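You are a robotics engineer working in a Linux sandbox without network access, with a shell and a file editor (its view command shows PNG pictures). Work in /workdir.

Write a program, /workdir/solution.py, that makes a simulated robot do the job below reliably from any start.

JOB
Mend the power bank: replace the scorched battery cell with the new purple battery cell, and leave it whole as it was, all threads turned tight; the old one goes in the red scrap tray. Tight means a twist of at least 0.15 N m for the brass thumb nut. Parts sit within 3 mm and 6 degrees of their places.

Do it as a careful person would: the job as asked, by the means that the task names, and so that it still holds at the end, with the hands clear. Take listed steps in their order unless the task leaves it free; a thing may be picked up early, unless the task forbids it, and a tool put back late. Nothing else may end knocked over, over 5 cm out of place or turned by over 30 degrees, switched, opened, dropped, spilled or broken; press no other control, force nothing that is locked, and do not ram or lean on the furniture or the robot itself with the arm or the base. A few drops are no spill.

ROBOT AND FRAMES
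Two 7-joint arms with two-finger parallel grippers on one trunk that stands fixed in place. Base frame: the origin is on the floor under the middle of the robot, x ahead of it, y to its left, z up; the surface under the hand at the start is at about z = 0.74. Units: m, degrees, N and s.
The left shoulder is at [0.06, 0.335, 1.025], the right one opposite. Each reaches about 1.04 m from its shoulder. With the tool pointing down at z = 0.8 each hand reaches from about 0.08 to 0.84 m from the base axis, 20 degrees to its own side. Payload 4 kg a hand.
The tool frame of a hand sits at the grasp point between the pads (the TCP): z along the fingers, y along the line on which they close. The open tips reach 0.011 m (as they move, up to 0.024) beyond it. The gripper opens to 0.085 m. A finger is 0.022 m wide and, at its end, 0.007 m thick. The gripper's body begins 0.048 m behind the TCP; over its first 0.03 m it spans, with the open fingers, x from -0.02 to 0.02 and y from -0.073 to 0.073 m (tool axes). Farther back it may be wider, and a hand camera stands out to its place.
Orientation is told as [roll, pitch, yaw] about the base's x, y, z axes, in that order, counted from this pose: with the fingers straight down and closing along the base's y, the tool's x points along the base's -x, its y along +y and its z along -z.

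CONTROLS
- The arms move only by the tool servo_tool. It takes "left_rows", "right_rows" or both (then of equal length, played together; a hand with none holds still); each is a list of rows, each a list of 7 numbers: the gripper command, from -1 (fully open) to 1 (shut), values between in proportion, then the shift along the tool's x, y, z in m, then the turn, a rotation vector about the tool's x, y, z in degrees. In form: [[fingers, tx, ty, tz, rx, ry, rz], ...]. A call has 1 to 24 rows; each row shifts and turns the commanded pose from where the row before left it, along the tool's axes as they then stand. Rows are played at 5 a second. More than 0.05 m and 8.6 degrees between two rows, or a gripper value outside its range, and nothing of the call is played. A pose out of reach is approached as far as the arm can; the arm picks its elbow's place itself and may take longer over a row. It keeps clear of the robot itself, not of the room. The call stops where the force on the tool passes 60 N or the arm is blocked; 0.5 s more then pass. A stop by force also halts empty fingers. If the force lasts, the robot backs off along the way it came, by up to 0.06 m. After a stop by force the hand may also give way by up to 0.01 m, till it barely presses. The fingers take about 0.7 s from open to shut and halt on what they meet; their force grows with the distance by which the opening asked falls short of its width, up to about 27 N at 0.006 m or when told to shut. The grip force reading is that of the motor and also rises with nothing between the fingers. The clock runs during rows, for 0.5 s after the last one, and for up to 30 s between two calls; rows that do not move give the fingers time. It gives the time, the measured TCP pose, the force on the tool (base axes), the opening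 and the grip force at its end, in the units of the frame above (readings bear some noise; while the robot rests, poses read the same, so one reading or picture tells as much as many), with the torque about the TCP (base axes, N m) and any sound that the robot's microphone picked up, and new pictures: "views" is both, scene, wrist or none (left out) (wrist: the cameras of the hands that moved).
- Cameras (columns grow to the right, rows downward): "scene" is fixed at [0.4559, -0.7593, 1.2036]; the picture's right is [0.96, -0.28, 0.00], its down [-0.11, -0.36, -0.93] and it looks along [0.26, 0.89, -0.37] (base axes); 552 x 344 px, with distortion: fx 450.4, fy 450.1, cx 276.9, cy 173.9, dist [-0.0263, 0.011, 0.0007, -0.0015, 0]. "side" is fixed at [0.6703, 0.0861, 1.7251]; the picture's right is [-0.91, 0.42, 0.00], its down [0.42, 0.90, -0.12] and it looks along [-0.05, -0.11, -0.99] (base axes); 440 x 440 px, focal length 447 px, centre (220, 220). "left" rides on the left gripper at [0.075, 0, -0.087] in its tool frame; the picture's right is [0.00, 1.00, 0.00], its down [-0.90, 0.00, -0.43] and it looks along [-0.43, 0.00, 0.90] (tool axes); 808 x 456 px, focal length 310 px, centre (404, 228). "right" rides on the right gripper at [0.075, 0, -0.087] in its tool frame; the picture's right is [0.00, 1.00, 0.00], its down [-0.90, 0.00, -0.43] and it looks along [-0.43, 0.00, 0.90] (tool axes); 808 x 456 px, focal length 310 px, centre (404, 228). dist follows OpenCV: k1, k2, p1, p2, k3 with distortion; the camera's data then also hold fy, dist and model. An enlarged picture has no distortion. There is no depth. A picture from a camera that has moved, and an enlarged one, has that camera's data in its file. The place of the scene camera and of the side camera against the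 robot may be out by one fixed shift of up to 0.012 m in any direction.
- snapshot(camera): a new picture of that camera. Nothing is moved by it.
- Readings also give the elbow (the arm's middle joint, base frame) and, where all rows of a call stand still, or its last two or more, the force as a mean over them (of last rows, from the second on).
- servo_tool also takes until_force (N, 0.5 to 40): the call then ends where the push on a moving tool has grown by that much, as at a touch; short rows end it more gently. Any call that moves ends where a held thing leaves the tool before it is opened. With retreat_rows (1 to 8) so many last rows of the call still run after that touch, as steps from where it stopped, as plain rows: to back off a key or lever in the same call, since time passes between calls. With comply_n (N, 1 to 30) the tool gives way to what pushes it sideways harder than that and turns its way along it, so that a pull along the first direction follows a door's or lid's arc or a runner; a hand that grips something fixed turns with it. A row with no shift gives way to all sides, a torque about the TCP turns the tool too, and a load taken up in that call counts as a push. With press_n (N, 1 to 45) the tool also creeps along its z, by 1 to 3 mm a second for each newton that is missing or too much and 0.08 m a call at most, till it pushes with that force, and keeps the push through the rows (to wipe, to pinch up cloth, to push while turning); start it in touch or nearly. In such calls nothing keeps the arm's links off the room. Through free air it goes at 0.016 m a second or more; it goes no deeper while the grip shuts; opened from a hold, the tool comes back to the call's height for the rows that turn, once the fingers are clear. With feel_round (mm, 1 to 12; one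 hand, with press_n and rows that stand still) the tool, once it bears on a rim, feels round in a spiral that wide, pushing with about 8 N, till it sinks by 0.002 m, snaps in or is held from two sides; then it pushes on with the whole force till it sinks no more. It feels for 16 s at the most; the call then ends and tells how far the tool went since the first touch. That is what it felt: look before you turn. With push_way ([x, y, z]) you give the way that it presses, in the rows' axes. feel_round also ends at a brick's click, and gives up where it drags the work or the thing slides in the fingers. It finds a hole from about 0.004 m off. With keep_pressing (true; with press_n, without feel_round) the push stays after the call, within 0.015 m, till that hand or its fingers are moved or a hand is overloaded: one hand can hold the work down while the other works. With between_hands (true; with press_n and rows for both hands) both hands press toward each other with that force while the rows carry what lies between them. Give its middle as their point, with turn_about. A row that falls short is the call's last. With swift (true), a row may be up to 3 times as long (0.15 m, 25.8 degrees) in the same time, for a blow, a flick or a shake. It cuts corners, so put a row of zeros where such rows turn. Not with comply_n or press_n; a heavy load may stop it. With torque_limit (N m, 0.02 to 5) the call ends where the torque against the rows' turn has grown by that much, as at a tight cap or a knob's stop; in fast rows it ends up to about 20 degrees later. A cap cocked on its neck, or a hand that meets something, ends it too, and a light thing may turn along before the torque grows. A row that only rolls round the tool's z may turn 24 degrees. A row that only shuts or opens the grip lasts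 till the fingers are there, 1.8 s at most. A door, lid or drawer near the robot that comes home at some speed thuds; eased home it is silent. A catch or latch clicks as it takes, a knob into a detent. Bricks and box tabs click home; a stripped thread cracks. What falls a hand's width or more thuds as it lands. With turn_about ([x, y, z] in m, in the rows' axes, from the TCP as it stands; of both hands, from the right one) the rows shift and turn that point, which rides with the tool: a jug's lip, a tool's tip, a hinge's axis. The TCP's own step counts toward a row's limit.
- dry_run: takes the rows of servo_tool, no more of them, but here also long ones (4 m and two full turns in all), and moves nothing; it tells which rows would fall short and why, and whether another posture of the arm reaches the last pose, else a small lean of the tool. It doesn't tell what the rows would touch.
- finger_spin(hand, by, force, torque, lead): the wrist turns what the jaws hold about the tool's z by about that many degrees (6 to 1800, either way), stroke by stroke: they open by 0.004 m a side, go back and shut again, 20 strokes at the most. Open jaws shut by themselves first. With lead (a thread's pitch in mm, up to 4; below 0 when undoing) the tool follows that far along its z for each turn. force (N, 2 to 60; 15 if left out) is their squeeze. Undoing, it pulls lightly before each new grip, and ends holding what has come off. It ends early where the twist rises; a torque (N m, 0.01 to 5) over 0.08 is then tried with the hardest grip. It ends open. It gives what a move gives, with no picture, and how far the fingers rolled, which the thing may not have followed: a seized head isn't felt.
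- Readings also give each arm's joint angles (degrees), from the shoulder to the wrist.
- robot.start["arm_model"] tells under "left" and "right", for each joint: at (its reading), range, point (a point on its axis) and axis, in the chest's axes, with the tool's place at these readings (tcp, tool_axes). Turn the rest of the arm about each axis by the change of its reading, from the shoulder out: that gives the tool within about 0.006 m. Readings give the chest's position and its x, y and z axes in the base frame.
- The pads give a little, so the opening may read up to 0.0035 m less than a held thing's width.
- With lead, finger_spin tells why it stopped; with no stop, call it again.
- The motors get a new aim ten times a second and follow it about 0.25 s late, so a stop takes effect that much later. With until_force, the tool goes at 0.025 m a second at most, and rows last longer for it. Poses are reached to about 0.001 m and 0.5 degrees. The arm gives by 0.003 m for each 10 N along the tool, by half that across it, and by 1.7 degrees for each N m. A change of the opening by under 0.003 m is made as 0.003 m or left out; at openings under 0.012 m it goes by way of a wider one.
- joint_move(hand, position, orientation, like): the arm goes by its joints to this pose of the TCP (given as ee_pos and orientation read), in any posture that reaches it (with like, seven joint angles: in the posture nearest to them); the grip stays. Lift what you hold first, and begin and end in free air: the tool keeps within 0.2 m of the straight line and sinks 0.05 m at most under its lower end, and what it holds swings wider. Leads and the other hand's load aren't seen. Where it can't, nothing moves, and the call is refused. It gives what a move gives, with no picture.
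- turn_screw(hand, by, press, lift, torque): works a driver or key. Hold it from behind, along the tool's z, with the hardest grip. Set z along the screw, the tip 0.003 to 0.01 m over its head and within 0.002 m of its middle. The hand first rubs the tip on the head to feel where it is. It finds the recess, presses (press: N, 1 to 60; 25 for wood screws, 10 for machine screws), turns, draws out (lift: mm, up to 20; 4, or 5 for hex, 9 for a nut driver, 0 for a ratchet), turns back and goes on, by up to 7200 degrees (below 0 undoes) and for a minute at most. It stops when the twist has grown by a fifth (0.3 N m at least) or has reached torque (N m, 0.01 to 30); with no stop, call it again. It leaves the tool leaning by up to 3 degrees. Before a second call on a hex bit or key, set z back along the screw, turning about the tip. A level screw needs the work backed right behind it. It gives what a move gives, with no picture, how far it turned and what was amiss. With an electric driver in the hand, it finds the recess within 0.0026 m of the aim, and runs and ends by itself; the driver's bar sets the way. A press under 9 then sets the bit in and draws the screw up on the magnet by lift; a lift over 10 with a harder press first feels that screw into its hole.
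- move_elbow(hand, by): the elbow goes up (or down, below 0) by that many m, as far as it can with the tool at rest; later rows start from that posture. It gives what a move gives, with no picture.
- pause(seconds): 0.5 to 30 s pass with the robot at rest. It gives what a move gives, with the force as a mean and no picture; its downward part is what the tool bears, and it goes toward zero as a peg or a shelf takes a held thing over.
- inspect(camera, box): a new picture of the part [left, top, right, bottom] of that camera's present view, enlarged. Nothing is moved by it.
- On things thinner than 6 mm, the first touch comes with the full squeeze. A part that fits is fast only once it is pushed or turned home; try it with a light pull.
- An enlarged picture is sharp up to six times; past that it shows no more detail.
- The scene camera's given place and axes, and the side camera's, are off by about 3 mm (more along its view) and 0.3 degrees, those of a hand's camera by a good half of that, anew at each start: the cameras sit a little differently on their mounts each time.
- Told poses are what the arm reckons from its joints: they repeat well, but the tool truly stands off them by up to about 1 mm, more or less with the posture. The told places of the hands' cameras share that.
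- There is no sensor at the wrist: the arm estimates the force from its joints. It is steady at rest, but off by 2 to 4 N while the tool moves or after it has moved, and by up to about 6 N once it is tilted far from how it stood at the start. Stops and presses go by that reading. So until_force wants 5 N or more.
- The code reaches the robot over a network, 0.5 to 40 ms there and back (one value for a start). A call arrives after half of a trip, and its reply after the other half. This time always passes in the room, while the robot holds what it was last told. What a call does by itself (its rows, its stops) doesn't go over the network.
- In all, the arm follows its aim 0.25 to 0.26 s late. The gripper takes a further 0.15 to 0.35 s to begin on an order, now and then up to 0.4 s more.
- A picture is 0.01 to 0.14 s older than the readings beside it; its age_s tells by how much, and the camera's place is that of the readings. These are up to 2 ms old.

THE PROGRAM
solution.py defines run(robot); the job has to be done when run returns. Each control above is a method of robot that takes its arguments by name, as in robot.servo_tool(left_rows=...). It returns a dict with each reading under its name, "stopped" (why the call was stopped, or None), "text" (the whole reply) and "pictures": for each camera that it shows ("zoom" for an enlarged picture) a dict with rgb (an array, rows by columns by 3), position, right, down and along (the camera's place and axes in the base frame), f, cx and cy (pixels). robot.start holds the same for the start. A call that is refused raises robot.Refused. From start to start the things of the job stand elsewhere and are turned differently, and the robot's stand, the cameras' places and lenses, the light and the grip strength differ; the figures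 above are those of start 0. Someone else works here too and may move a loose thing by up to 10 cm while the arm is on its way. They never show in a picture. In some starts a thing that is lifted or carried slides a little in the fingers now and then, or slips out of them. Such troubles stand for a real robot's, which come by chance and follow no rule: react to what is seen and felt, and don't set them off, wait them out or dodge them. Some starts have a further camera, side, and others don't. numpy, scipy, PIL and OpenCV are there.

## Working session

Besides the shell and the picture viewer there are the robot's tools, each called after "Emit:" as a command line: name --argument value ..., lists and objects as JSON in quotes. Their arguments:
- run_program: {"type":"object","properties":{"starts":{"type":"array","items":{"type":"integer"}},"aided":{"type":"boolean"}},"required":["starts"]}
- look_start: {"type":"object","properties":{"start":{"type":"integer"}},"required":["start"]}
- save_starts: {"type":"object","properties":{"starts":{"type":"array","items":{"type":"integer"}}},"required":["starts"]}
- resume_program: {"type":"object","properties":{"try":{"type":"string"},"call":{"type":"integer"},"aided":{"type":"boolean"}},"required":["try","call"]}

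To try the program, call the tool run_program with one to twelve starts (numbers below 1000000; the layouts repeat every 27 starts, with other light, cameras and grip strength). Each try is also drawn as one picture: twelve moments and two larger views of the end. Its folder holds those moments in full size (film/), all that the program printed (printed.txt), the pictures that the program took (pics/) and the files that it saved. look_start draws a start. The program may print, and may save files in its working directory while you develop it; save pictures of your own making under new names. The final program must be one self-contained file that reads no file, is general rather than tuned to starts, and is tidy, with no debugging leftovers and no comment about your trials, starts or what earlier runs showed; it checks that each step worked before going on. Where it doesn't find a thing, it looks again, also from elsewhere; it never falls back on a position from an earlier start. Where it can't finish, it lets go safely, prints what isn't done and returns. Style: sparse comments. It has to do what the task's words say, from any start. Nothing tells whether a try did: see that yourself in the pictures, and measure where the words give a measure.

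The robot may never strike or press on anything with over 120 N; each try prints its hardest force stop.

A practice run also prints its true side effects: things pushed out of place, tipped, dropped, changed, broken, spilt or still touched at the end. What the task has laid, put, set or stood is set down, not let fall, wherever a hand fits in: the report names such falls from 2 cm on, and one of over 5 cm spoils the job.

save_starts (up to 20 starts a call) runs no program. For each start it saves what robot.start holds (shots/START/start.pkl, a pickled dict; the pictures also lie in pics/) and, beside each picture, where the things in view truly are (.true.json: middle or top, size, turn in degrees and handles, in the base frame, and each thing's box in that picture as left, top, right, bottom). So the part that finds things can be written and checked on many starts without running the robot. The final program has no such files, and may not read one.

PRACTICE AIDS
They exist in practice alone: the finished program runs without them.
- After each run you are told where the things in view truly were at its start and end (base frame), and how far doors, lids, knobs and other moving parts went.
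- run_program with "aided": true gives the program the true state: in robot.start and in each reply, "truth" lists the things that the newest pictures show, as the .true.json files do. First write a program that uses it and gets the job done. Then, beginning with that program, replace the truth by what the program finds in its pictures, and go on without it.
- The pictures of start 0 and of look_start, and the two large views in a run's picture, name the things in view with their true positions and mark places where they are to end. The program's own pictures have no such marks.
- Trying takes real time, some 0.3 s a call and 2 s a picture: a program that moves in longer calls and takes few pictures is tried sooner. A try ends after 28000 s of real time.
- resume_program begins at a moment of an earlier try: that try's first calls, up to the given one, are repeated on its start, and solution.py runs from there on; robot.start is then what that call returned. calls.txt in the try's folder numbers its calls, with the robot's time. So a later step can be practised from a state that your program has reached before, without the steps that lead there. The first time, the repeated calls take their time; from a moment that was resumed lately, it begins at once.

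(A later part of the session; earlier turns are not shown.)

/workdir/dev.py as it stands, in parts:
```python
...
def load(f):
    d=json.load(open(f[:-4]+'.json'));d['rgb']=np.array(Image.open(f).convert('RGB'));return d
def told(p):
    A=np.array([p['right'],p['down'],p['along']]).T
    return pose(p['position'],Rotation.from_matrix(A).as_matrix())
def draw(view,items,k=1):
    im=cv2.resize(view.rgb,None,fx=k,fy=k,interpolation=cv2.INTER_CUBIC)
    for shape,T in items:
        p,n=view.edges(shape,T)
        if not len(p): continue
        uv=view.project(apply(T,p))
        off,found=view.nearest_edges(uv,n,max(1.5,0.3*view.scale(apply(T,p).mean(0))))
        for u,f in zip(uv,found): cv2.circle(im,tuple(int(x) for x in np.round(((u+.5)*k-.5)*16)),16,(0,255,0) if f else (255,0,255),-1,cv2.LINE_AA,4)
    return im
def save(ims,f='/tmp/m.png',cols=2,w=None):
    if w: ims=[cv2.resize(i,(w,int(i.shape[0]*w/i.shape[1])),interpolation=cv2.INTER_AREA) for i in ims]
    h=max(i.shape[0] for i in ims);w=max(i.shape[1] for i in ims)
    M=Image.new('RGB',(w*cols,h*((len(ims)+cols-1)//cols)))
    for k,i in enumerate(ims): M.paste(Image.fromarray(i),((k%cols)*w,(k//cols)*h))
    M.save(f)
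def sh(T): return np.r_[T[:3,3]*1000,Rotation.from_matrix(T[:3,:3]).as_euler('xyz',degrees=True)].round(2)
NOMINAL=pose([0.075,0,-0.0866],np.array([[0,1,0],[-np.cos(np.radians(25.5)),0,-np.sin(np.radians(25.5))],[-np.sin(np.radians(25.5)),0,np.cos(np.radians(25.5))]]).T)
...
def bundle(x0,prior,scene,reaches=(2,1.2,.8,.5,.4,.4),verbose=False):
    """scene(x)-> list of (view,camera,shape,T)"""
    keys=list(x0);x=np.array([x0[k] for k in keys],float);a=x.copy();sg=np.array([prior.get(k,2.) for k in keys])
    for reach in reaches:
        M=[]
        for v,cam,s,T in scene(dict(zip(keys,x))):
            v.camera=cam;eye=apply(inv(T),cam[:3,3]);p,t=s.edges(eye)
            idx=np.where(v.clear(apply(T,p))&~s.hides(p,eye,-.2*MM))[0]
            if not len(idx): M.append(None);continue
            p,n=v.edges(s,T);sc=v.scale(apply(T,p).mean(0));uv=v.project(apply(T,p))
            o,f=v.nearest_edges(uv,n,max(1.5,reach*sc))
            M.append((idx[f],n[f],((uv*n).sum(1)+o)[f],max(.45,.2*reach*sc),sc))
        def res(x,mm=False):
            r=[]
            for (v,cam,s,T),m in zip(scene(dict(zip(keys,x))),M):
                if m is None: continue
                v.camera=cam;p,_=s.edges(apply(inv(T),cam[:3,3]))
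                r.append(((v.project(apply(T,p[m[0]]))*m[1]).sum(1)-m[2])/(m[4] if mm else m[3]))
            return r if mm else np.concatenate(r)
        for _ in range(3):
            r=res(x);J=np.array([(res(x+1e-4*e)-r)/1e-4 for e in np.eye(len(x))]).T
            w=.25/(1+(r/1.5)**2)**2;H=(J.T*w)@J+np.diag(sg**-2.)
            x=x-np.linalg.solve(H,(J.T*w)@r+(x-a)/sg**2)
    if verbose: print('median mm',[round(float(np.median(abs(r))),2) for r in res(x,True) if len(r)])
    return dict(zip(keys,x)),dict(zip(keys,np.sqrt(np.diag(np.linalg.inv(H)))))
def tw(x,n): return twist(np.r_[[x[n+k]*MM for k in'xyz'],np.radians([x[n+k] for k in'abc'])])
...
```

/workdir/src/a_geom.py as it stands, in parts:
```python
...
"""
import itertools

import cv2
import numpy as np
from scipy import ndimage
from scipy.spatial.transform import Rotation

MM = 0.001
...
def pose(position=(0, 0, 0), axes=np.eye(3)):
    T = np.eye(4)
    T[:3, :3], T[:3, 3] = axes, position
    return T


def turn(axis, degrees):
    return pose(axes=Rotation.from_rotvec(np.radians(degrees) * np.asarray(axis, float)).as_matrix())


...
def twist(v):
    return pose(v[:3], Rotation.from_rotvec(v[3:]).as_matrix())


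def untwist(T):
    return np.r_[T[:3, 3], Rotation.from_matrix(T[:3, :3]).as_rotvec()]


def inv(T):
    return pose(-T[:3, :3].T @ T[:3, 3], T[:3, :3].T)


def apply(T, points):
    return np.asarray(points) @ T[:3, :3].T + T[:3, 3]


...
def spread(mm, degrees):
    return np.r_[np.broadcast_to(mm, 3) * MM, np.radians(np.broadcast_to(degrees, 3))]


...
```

View /tmp/m.png

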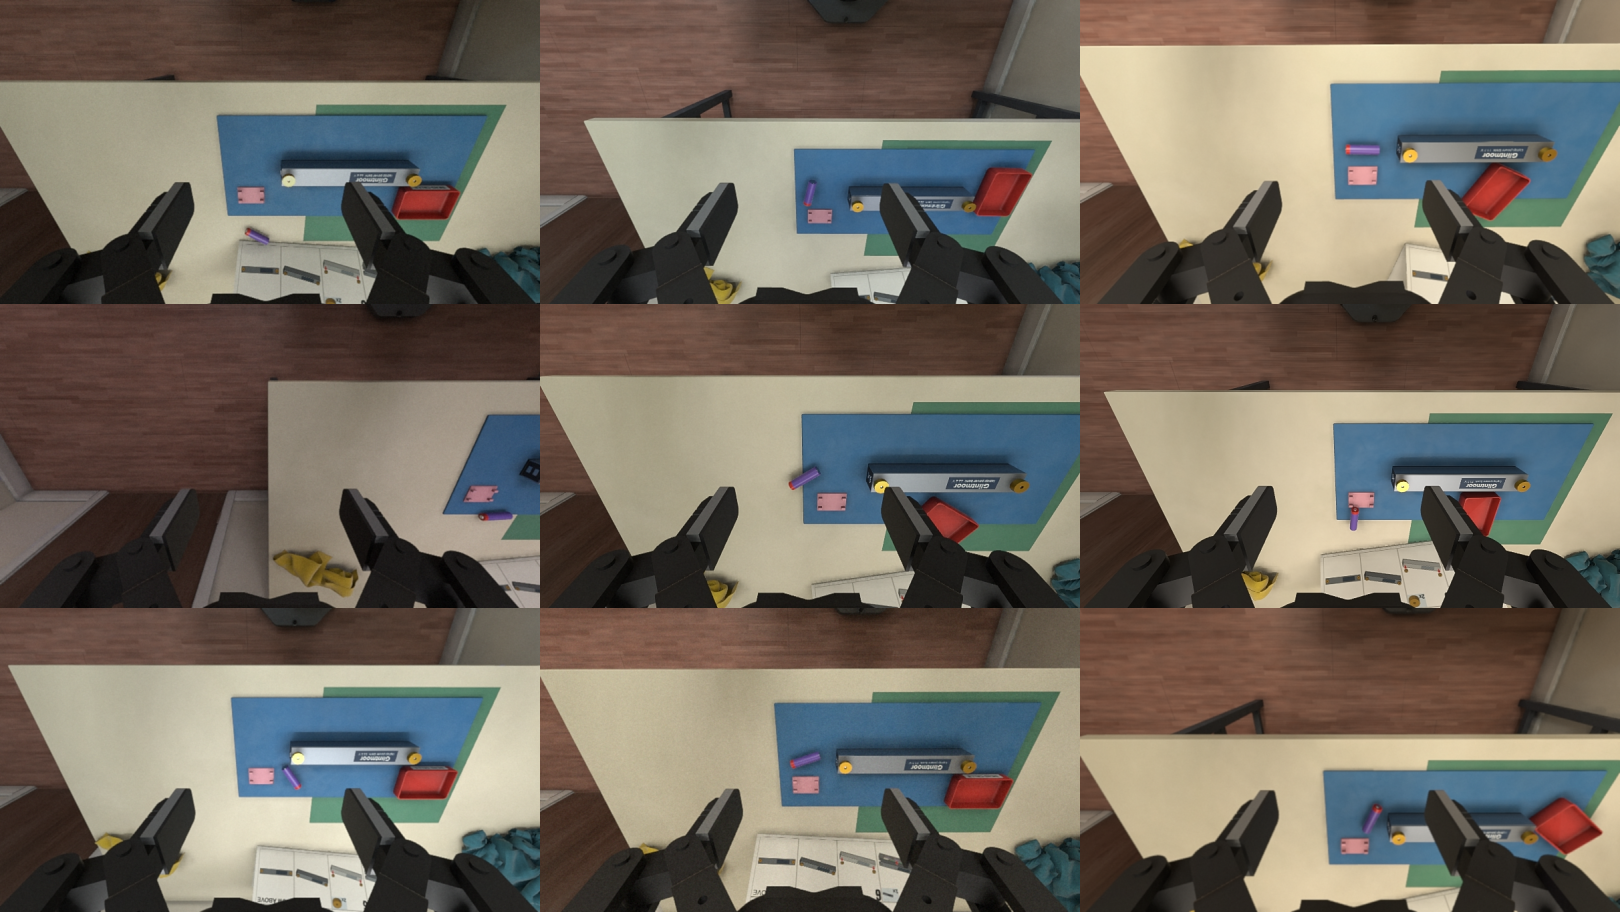

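```bash
cd /workdir && cp dev.py dev_old.py && mkdir -p old && cp -r src old/src1 && cat > src/b_shape.py <<'EOF'


# ---------------------------------------------------------------- shapes

class Shape:
    """Edges and colours to look for, and the solid boxes that take up room."""

    def __init__(self, spacing=2.5):
        self.spacing = spacing
        self.marks = np.zeros((0, 4, 3))  # point, tangent, normals of the two faces that meet there
        self.solids = np.zeros((0, 2, 3))
        self.rods, self.patches = [], []

    def _add(self, points, tangents, face=(0, 0, 0), other_face=None):
        columns = np.broadcast_arrays(points * MM, tangents, face, face if other_face is None else other_face)
        self.marks = np.vstack([self.marks, np.stack(columns, 1)])

    def line(self, a, b, spacing=None, face=(0, 0, 0)):
        a, b = np.array(a, float), np.array(b, float)
        length = np.linalg.norm(b - a)
        n = max(2, int(length / (spacing or self.spacing)))
        self._add(a + np.outer((np.arange(n) + 1) / (n + 1), b - a), (b - a) / length, face)

    def rect(self, xs, ys, z, spacing=None):
        for x in xs:
            self.line((x, ys[0], z), (x, ys[1], z), spacing)
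        for y in ys:
            self.line((xs[0], y, z), (xs[1], y, z), min(spacing or self.spacing, 1.5))

    def ring(self, centre, radius, n=16):
        t = np.arange(n)[:, None] * 2 * np.pi / n
        self._add(centre + radius * (np.cos(t) * X + np.sin(t) * Y), np.cos(t) * Y - np.sin(t) * X)

    def hoop(self, centre, radius, end=0):
        """A circle round a cylinder that lies along y; end tells which way its end face looks."""
        t = np.arange(28)[:, None] * np.pi / 14
        out = np.cos(t) * X + np.sin(t) * Z
        self._add(centre + radius * out, np.cos(t) * Z - np.sin(t) * X, out, end * Y if end else out)

    def rod(self, a, b, radius, n):
        """A cylinder, whose outline depends on the eye."""
        self.rods.append((np.linspace(a, b, n) * MM, radius * MM))

    def solid(self, xs, ys, zs):
        self.solids = np.vstack([self.solids, np.sort([xs, ys, zs]).T[None] * MM])

    def box(self, xs, ys, zs, spacing=None):
        self.solid(xs, ys, zs)
        self.rect(xs, ys, zs[1], spacing)

    def patch(self, colour, xs, ys, z):
        self.patches.append((colour, np.array([(x, y, z) for x in xs for y in ys]) * MM))

    def bounds(self):
        return self.solids[:, 0].min(0), self.solids[:, 1].max(0)

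    def edges(self, eye):
        ray = eye - self.marks[:, 0]
        facing = np.einsum("nfk,nk->nf", self.marks[:, 2:], ray).max(1) >= 0
        points, tangents = [self.marks[facing, 0]], [self.marks[facing, 1]]
        for axis, radius in self.rods:
            t = (axis[-1] - axis[0]) / np.linalg.norm(axis[-1] - axis[0])
            out = eye - axis[0]
            out -= (out @ t) * t
            c = min(radius / np.linalg.norm(out), 1)
            out /= np.linalg.norm(out)
            for side in (-1, 1):
                points.append(axis + radius * (c * out + side * np.sqrt(1 - c * c) * np.cross(t, out)))
                tangents.append(np.tile(t, (len(axis), 1)))
        return np.vstack(points), np.vstack(tangents)

    def hides(self, points, eye, margin):
        ray = (eye - points)[:, None]
        ray = np.where(np.abs(ray) < 1e-9, 1e-9, ray)
        t0 = (self.solids[:, 0] - margin - points[:, None]) / ray
        t1 = (self.solids[:, 1] + margin - points[:, None]) / ray
        enter, leave = np.minimum(t0, t1).max(2), np.maximum(t0, t1).min(2)
        return ((enter < leave) & (leave > 0) & (enter < 1)).any(1)

    def skin(self, spacing=9 * MM):
        """Points along the edges of the solids."""
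        points = []
        for low, high in self.solids:
            for k in range(3):
                ticks = [(a, b) for a, b in zip(low, high)]
                ticks[k] = np.linspace(low[k], high[k], 2 + int((high[k] - low[k]) / spacing))
                points += itertools.product(*ticks)
        return np.unique(np.array(points), axis=0)

    def gap_to(self, points):
        """Signed distance of points (own frame) from the solids."""
        gaps = np.full(points.shape[:-1], 1.0)
        for low, high in self.solids:
            d = np.maximum(low - points, points - high)
            gaps = np.minimum(gaps, np.linalg.norm(np.maximum(d, 0), axis=-1) + np.minimum(d.max(-1), 0))
        return gaps


def block(xs, ys, zs):
    shape = Shape()
    shape.solid(xs, ys, zs)
    return shape


def both(half):
    return -half, half
EOF
cat > src/c_parts.py <<'EOF'


# ---------------------------------------------------------------- the things of the job (mm)

SLOTS, PIN_Y, STUD_Y = (-71, 0, 71), 35.5, 121
CELL_Z, CELL_RADIUS, PLATE_Z = 13, 8.85, 4
MARK_X, MARK_Y = -15.2, 13.1
THREAD_LENGTH, PITCH = 5, 0.8


def draw_cell(shape, y=0, z=0):
    shape.rod((0, y - 28, z), (0, y + 29, z), CELL_RADIUS, 24)
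    shape.hoop((0, y - 31.2, z), CELL_RADIUS, -1)
    shape.hoop((0, y - 24.1, z), CELL_RADIUS)
    shape.hoop((0, y + 31.85, z), CELL_RADIUS, 1)


def cell_shape(colour):
    shape = Shape()
    draw_cell(shape)
    shape.solid(both(8.5), both(31), both(2.5))
    shape.solid(both(2.5), both(31), both(8.5))
    shape.solid(both(6.2), both(31), both(6.2))
    shape.patch(colour, (-3, 3), (-18, -2, 3, 20, 25), 3)
    if colour == "purple":
        shape.patch("red", (-3, 0, 3), (-28,), 4)
    return shape


def base_shape(filled):
    """The bank's base, with sound cells in the slots named."""
    shape = Shape(1.5)
    shape.box(both(20.15), both(134), (0, PLATE_Z), 4)
    for k in (-1, 1):
        shape.line((k * 20.15, -134, 0), (k * 20.15, 134, 0), 4, k * X)
        shape.box(both(16.55), (k * 105.7, k * 132.4), (0, 36.3), 2)
        shape.box(both(13.5), (k * PIN_Y - 1.9, k * PIN_Y + 1.9), (0, 22.4))
        shape.ring((0, k * PIN_Y, 34.3), 1.05, 8)
        shape.rod((0, k * STUD_Y, 38.5), (0, k * STUD_Y, 46), 2.5, 6)
        shape.solid(both(1.7), (k * STUD_Y - 1.7, k * STUD_Y + 1.7), (0, 49))
        shape.solid(both(0.7), (k * PIN_Y - 0.7, k * PIN_Y + 0.7), (0, 34.3))
        shape.patch("dark", both(9), (k * 111, k * 128), 36.3)
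    for slot in SLOTS:
        for i, j in itertools.product((-1, 1), repeat=2):
            shape.box((i * 10, i * 12.1), (slot + j * 19, slot + j * 31.2), (0, 14.2), 3)
            corner = (MARK_X + i * 0.75, slot - MARK_Y + j * 0.75, PLATE_Z)
            shape.line(corner, corner + 2.45 * i * X)
            shape.line(corner, corner + 2.45 * j * Y)
        shape.rect((MARK_X - 0.75, MARK_X + 0.75), (slot + MARK_Y - 3.2, slot + MARK_Y + 3.2), PLATE_Z)
        if slot in filled:
            draw_cell(shape, slot, CELL_Z)
            shape.solid(both(8.3), (slot - 31, slot + 31), (0, CELL_Z + 2))
            shape.solid(both(6.1), (slot - 31, slot + 31), (0, CELL_Z + 6.1))
    return shape


def cover_shape():
    shape = Shape(4)
    shape.box(both(19.9), both(134), (0, 35))
    shape.rect(both(13), (0, 96), 35.2)
    for k in (-1, 1):
        shape.ring((0, k * STUD_Y, 35), 3.25, 10)
    shape.patch("dark", both(11.5), (4, 50, 92), 35)
    shape.patch("light", both(8), (-20, -55, -90), 35)
    return shape


def retainer_shape():
    shape = Shape(3)
    shape.box(both(12.05), both(102), (0, 6))
    for k in (-1, 1):
        shape.ring((0, k * PIN_Y, 6), 2.1, 16)
    shape.patch("light", both(7), (-92, -75, -55, -20, 20, 55, 75, 92), 6)
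    return shape


def board_shape():
    shape = Shape(2)
    shape.box(both(15.05), both(65), (0, 1.6))
    shape.box(both(12.9), both(12.8), (0, 6.4))
    shape.box(both(10.9), (-62.2, -48.3), (0, 4.8))
    for k in (-1, 1):
        shape.ring((0, k * PIN_Y, 1.6), 2.45, 12)
    shape.patch("green", both(9), (-42, -25, 25, 40), 1.6)
    shape.patch("yellow", both(5), (-58, -53), 4.8)
    return shape


def nut_shape():
    shape = Shape(1.6)
    corners = [12.42 * np.array([np.cos(a), np.sin(a), 0]) for a in np.arange(13) * np.pi / 6]
    for a, b in zip(corners, corners[1:]):
        shape.line(a + 13 * Z, b + 13 * Z)
        shape.line(a, b, 3, a + b)
    shape.ring((0, 0, 13), 2.74)
    shape.solid(both(11.5), both(4), (0, 13))
    shape.solid(both(4), both(11.5), (0, 13))
    shape.solid(both(8.6), both(8.6), (0, 13))
    shape.patch("yellow", both(6), both(6), 13)
    return shape


def stud_shape():
    """A stud's end as it stands out of the cover, from the cover's top."""
    shape = Shape()
    shape.rod((0, 0, 2), (0, 0, 7.5), 2.5, 10)
    shape.ring((0, 0, 10.2), 1.4, 12)
    shape.solid(both(1.7), both(1.7), (0, 10))
    return shape


def tray_shape():
    shape = Shape(3)
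    for k in (-1, 1):
        shape.line((k * 39.5, -50, 25), (k * 39.5, 50, 25))
        shape.line((-30, k * 59.5, 25), (30, k * 59.5, 25), 2)
        shape.solid((k * 35, k * 39.5), both(59.5), (0, 25))
        shape.solid(both(39.5), (k * 55, k * 59.5), (0, 25))
    shape.patch("red", (-27, 0, 27), (-46, -15, 15, 46), 18)
    return shape


def cradle_shape():
    shape = Shape(2)
    shape.box(both(22), both(30), (0, 3))
    for i, j in itertools.product((-1, 1), repeat=2):
        shape.solid((i * 8, i * 18), (j * 18, j * 27), (0, 11))
    shape.patch("pink", (-15, 0, 15), (-12, 0, 12), 3)
    return shape


def mat_shape():
    shape = Shape(6)
    shape.box(both(125), both(260), (-5, 0))
    shape.patch("blue", both(110), np.linspace(-245, 245, 9), 0)
    return shape


def tip_reach(gap):
    """How far the fingertips stand beyond the TCP at an opening."""
    return np.sqrt(57.15 ** 2 - (gap / 2 - 4.9) ** 2) - 32.8


@functools.lru_cache(None)
def finger_shape(gap):
    shape, inner, tip = Shape(), gap / 2, tip_reach(gap)
    for k in (-1, 1):
        shape.solid(both(11), (k * inner, k * (inner + 7)), (tip - 38, tip))
        shape.solid(both(8), (k * inner, k * (inner + 12)), (tip - 36, tip - 5))
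        shape.solid(both(14), (k * inner, k * (inner + 22)), (tip - 50, tip - 36))
        shape.solid(both(20), (k * (inner / 2 + 5), k * (inner / 2 + 58)), (-85, tip - 47))
    shape.solid(both(20), both(40), (-85, -50))
    return shape


@functools.lru_cache(None)
def hand_points(gap):
    """Points on the fingers, the wrist and the camera, in the tool frame."""
    wrist, camera = block(both(40), both(40), (-250, -85)), block((50, 100), both(62), (-130, -74))
    return np.vstack([finger_shape(gap).skin(12 * MM), wrist.skin(40 * MM), camera.skin(30 * MM)])


def fingertip_shape(gap):
    """The outline of the open fingertips as the hand's camera sees it."""
    shape, tip = Shape(1), tip_reach(gap)
    for k in (-1, 1):
        y = k * gap / 2
        shape.line((-7.4, y, tip), (6.4, y, tip))
        shape.line((-11.5, y, tip - 5), (-11.5, y, tip - 33), 2)
        shape.line((10.5, y + k * 6.4, tip - 4), (10.5, y + k * 6.4, tip - 12))
        shape.line((9.5, y + k * 2, tip - 2.15), (9.5, y + k * 6, tip - 2.15), 0.5)
    shape.solid(both(20), both(40), (-85, -50))
    return shape
EOF
cat > src/d_view.py <<'EOF'


# ---------------------------------------------------------------- pictures and edge fitting

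COLOURS = {  # ranges of hue, saturation and value
    "blue": ((190, 228), (0.28, 1), (0.1, 1)),
    "purple": ((238, 300), (0.18, 1), (0.12, 1)),
    "red": ((-20, 14), (0.45, 1), (0.2, 1)),
    "pink": ((-40, 14), (0.12, 0.45), (0.35, 1)),
    "brown": ((14, 42), (0.3, 1), (0.1, 0.8)),
    "yellow": ((25, 75), (0.3, 1), (0.2, 1)),
    "green": ((100, 180), (0.12, 1), (0.1, 1)),
    "light": ((-40, 320), (0, 0.33), (0.22, 1)),
    "dark": ((-40, 320), (0, 1), (0, 0.5)),
}


class View:
    """A picture with its camera's pose, and the things known to stand in the way."""

    def __init__(self, picture, camera, blockers=()):
        self.rgb, self.camera, self.blockers = picture["rgb"], camera, list(blockers)
        self.f, self.centre = picture["f"], np.array([picture["cx"], picture["cy"]]) - 0.5
        self.size = np.array(self.rgb.shape[1::-1])
        tone = cv2.GaussianBlur(16 * np.sqrt(self.rgb.astype(np.float32) + 6), (0, 0), 0.8)
        self.gx = cv2.Sobel(tone, -1, 1, 0, scale=1 / 8)
        self.gy = cv2.Sobel(tone, -1, 0, 1, scale=1 / 8)
        self.grain = max(0.25, float(np.median(np.linalg.norm(self.gx[::4, ::4], axis=2))))
        self.hsv = cv2.cvtColor(cv2.GaussianBlur(self.rgb.astype(np.float32) / 255, (0, 0), 1), cv2.COLOR_RGB2HSV)
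        self.hsv[..., 0] -= 360 * (self.hsv[..., 0] > 320)
        self._maps = {}

    def project(self, points):
        q = apply(inv(self.camera), points)
        return q[..., :2] / np.maximum(q[..., 2:], 1e-3) * self.f + self.centre

    def pixels(self, points):
        """Rows and columns in a map with a blank border."""
        uv = np.clip(self.project(points) + 1.5, 0, self.size + 1).astype(np.int32)
        return uv[..., 1], uv[..., 0]

    def scale(self, point):
        """Pixels to the mm at a point."""
        return self.f * MM / max(apply(inv(self.camera), point)[2], 0.03)

    def clear(self, points, others=()):
        uv = self.project(points)
        seen = ((uv > 4) & (uv < self.size - 5)).all(1)
        for shape, T in [*self.blockers, *others]:
            seen &= ~shape.hides(apply(inv(T), points), apply(inv(T), self.camera[:3, 3]), 1.2 * MM)
        return seen

    def edges(self, shape, T, others=(), anywhere=False):
        """The shape's edge points in sight (own frame), their normals in the picture, and which run along y."""
        eye = apply(inv(T), self.camera[:3, 3])
        points, tangents = shape.edges(eye)
        seen = ~shape.hides(points, eye, -0.25 * MM) & (anywhere or self.clear(apply(T, points), others))
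        points, tangents = points[seen], tangents[seen]
        t = self.project(apply(T, points + tangents * 1e-4)) - self.project(apply(T, points))
        t /= np.linalg.norm(t, axis=1, keepdims=True) + 1e-12
        return points, np.c_[-t[:, 1], t[:, 0]], np.abs(tangents[:, 1]) > 0.72

    def mask(self, colour):
        if colour not in self._maps:
            low, high = np.array(COLOURS[colour]).T
            mask = ((self.hsv >= low) & (self.hsv <= high)).all(2)
            if colour == "yellow":
                mask |= self.hsv[..., 2] > 0.9
            self._maps[colour] = np.pad(mask, 1)
        return self._maps[colour]

    def share(self, colour, points):
        return float(self.mask(colour)[self.pixels(points)].mean())

    def colour_match(self, shape, T, others=()):
        """The share of the shape's patches in sight that have their colours; None if none is in sight."""
        shares = []
        for colour, points in shape.patches:
            points = apply(T, points)
            seen = self.clear(points, others)
            if seen.sum() >= 0.4 * len(seen):
                shares.append(self.share(colour, points[seen]))
        return float(np.mean(shares)) if shares else None

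    def edge_maps(self, blur):
        """How clearly an edge runs near each pixel, for eight directions."""
        if blur not in self._maps:
            xx, xy, yy = ((a * b).sum(2) for a, b in ((self.gx, self.gx), (self.gx, self.gy), (self.gy, self.gy)))
            maps = []
            for a in np.arange(8) * np.pi / 8:
                across = np.maximum((xx - yy) * np.cos(2 * a) + 2 * xy * np.sin(2 * a), 0)
                m = across ** 2 / ((xx + yy + 1e-6) * (xx + yy + (4 * self.grain) ** 2))
                m = cv2.dilate(m.astype(np.float32), np.ones((blur, blur), np.uint8))
                maps.append(np.pad(cv2.GaussianBlur(m, (0, 0), 0.4 * blur), 1))
            self._maps[blur] = np.array(maps)
        return self._maps[blur]

    def nearest_edges(self, uv, normals, reach):
        """Offsets along the normals to the best edge within reach, and whether there is one."""
        steps = np.linspace(-reach, reach, 2 * int(2 * reach) + 3)
        along = np.c_[normals[:, 1], -normals[:, 0]]
        across = sideways = 0
        for k in (-1.5, 0, 1.5):
            at = ((uv + k * along)[:, None] + steps[:, None] * normals[:, None]).astype(np.float32)
            gx, gy = (cv2.remap(g, at[..., 0], at[..., 1], cv2.INTER_CUBIC, borderMode=cv2.BORDER_REPLICATE)
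                      for g in (self.gx, self.gy))
            across = across + (gx * normals[:, :1, None] + gy * normals[:, 1:, None]) / 3
            sideways = sideways + (gx * along[:, :1, None] + gy * along[:, 1:, None]) / 3
        m, sideways = np.linalg.norm(across, axis=2), np.linalg.norm(sideways, axis=2)
        mid = m[:, 1:-1]
        peak = (mid > m[:, :-2]) & (mid >= m[:, 2:]) & (mid > 2.5 * self.grain) & (mid > 2 * sideways[:, 1:-1])
        merit = peak * np.sqrt(mid) * np.exp(-0.8 * (steps[1:-1] / reach) ** 2)
        i, best = np.arange(len(uv)), merit.argmax(1) + 1
        a, b, c = m[i, best - 1], m[i, best], m[i, best + 1]
        fraction = np.clip(0.5 * (a - c) / np.minimum(a - 2 * b + c, -1e-6), -0.5, 0.5)
        return steps[best] + fraction * (steps[1] - steps[0]), merit.max(1) > 0


def search(shape, T, view, axis, play, swing, step, others=(), taken=()):
    """The pose that matches edges and colours best, on a grid of shifts across an axis and turns about it."""
    maps = view.edge_maps(2 * int(0.5 * step * view.scale(T[:3, 3]) + 0.3) + 1)
    ticks = step * MM * np.arange(-(play // step), play // step + 1)
    grid = np.array(list(itertools.product(ticks, ticks))) @ np.delete(np.eye(3), np.abs(axis).argmax(), 0)
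    moves = (grid @ T[:3, :3].T)[:, None]
    bias = -0.04 * np.linalg.norm(grid, axis=1) / (play * MM)
    for point in taken:
        bias -= np.linalg.norm((T[:3, 3] + moves[:, 0] - point)[:, :2], axis=1) < 15 * MM
    stride = np.degrees(1.3 * step * MM / np.linalg.norm(shape.marks[:, 0], axis=1).max())
    wide, best = play > 30, (-np.inf, T)
    for angle in np.linspace(-swing, swing, 2 * int(np.ceil(swing / stride)) + 1):
        turned = T @ turn(axis, angle)
        points, normals, lengthwise = view.edges(shape, turned, others, wide)
        direction = np.round(np.arctan2(normals[:, 1], normals[:, 0]) / np.pi * 8).astype(int) % 8
        score = bias - 0.02 * abs(angle) / max(swing, 1)
        for group in map(np.flatnonzero, (lengthwise, ~lengthwise)):
            if len(group) > 3:
                group = group[::1 + len(group) // (36 if wide else 120)]
                score = score + maps[(direction[group], *view.pixels(apply(turned, points[group]) + moves))].mean(1) / 2
        for colour, points in shape.patches:
            points = apply(turned, points)
            points = points if wide else points[view.clear(points, others)]
            if len(points):
                score = score + view.mask(colour)[view.pixels(points + moves)].mean(1) * 0.6 / len(shape.patches)
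        if score.max() > best[0]:
            best = score.max(), T @ pose(grid[score.argmax()]) @ turn(axis, angle)
    return best[1]


def refine(shape, T, views, slack, others=(), anchor=None):
    """Fit the pose to the nearest edges. Returns it with the share of edge points that were met."""
    anchor = T if anchor is None else anchor
    for reach in (1.6, 1.1, 0.7, 0.5, 0.5):
        matches, groups, hits = [], [], []
        for view in views:
            points, normals, lengthwise = view.edges(shape, T, others)
            if len(points):
                scale = view.scale(apply(T, points).mean(0))
                uv = view.project(apply(T, points))
                offset, found = view.nearest_edges(uv, normals, max(1.5, reach * scale))
                target = (uv * normals).sum(1) + offset
                matches.append((view, points[found], normals[found], target[found], max(0.45, 0.2 * reach * scale)))
                groups += list(lengthwise)
                hits += list(found)
        if sum(hits) < 10:
            return T, 0.0

        def misfit(P):
            return np.concatenate([((v.project(apply(P, p)) * n).sum(1) - t) / s for v, p, n, t, s in matches])

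        for _ in range(4):
            r = misfit(T)
            J = np.array([(misfit(T @ twist(1e-6 * e)) - r) / 1e-6 for e in np.eye(6)]).T
            w = 0.25 / (1 + (r / 1.5) ** 2) ** 2
            away = untwist(inv(anchor) @ T)
            T = T @ twist(-np.linalg.solve((J.T * w) @ J + np.diag(slack ** -2.0), (J.T * w) @ r + away / slack ** 2))
    groups, hits = np.array(groups), np.array(hits)
    hits[hits] = np.abs(misfit(T)) < 2.5
    return T, min(hits[group].sum() / max(group.sum(), 8) for group in (groups, ~groups))


def fit(shape, T, views, play, swing, slack, axis=Z, others=(), taken=()):
    """Find a shape within play (mm) and swing (degrees) of a pose. Returns its pose and a score from 0 to 1."""
    step = np.clip(play / 10, 0.7, 4)
    while True:
        T = search(shape, T, views[0], axis, play, swing, step, others, taken)
        if step < 1.1:
            break
        play, step = 1.6 * step, max(0.7, step / 2.5)
        swing = min(swing, np.degrees(1.3 * play * MM / np.linalg.norm(shape.marks[:, 0], axis=1).max()))
    T, met = refine(shape, T, views, slack, others)
    colours = views[0].colour_match(shape, T, others)
    return T, met if colours is None else min(met, 1.5 * colours ** 2)
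EOF
python3 - <<'EOF'
s=open('/workdir/src/a_geom.py').read().replace("import itertools\n","import functools\nimport itertools\n").replace("from scipy import ndimage\n","")
open('/workdir/src/a_geom.py','w').write(s)
s=open('/workdir/dev.py').read()
s=s.replace("p,n=view.edges(shape,T)","p,n,_=view.edges(shape,T)").replace("p,n=v.edges(s,T)","p,n,_=v.edges(s,T)").replace("-.2*MM","-.25*MM")
open('/workdir/dev.py','w').write(s)
EOF
cat > t1.py <<'EOF'
exec(open('dev.py').read())
import time
# fingertip calibration against the rotation calibration
M=pickle.load(open('mounts.pkl','rb'));ims=[]
def calibrate(p,cam,gap):
    v=View(p,cam);s=fingertip_shape(gap);best=(0,None)
    for dz in(-3,-1.5,0,1.5,3):
        d=cam[:3,2]*dz*MM
        T,q=fit(s,pose(d),[v],5,0,spread(4,.15))
        if q>best[0]: best=(q,T)
    return best,v,s
for st in(0,8,9,13):
    d=pickle.load(open(f'runs/010_start{st}/cal.pkl','rb'))
    for n in('right','left'):
        p=d[n+'_tips'];t0=time.time();(q,T),v,s=calibrate(p,NOMINAL,round(p['gap']*1000,1))
        ref=tw(M[st,n],'m');tips=np.array([0,0,.011])
        camz=np.mean([(told(d[f'{n}_rotz{k}'])@inv(NOMINAL))[2,3]-d[f'{n}_rotz{k}']['tcp'][2] for k in range(4)])
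        tz=(d[n+'_touch'][2]+camz-.797-tip_reach(0)*MM)*1000
        print(st,n,round(q,2),sh(inv(T)),'err',(apply(inv(T),tips)-apply(ref,tips))*1000,'touch',round(tz,2),round(time.time()-t0,1));ims.append(draw(v,[(s,T)]))
save(ims[:2])
EOF
python3 t1.py
```

```text
0 right 0.88 [-2.98  1.24  1.19 -0.02  0.02 -0.04] err [-0.334 -0.068 -1.298] touch -0.29 0.1
0 left 1.0 [-0.3   0.61 -2.24 -0.02  0.04  0.06] err [-0.009  0.048 -0.806] touch -1.45 0.1
8 right 0.94 [-1.18 -0.24 -1.84 -0.11  0.01  0.14] err [-0.193 -0.142 -1.241] touch -0.46 0.1
8 left 0.88 [-1.42 -0.12 -1.28 -0.08 -0.02  0.01] err [-0.014  0.019 -0.588] touch -1.28 0.1
9 right 1.0 [ 1.73  0.43 -3.19 -0.08  0.01  0.03] err [ 0.156 -0.001 -1.802] touch -0.34 0.1
9 left 1.0 [-0.51  0.12 -1.77  0.07 -0.04 -0.12] err [ 0.157 -0.015 -1.368] touch -0.77 0.1
13 right 0.81 [-2.56  2.1   0.62 -0.11 -0.02  0.12] err [-1.177  2.646 -2.006] touch -0.31 0.1
13 left 0.88 [-1.91  0.8   1.41 -0.01  0.01  0.02] err [ 0.342  0.265 -1.597] touch -0.78 0.1
```

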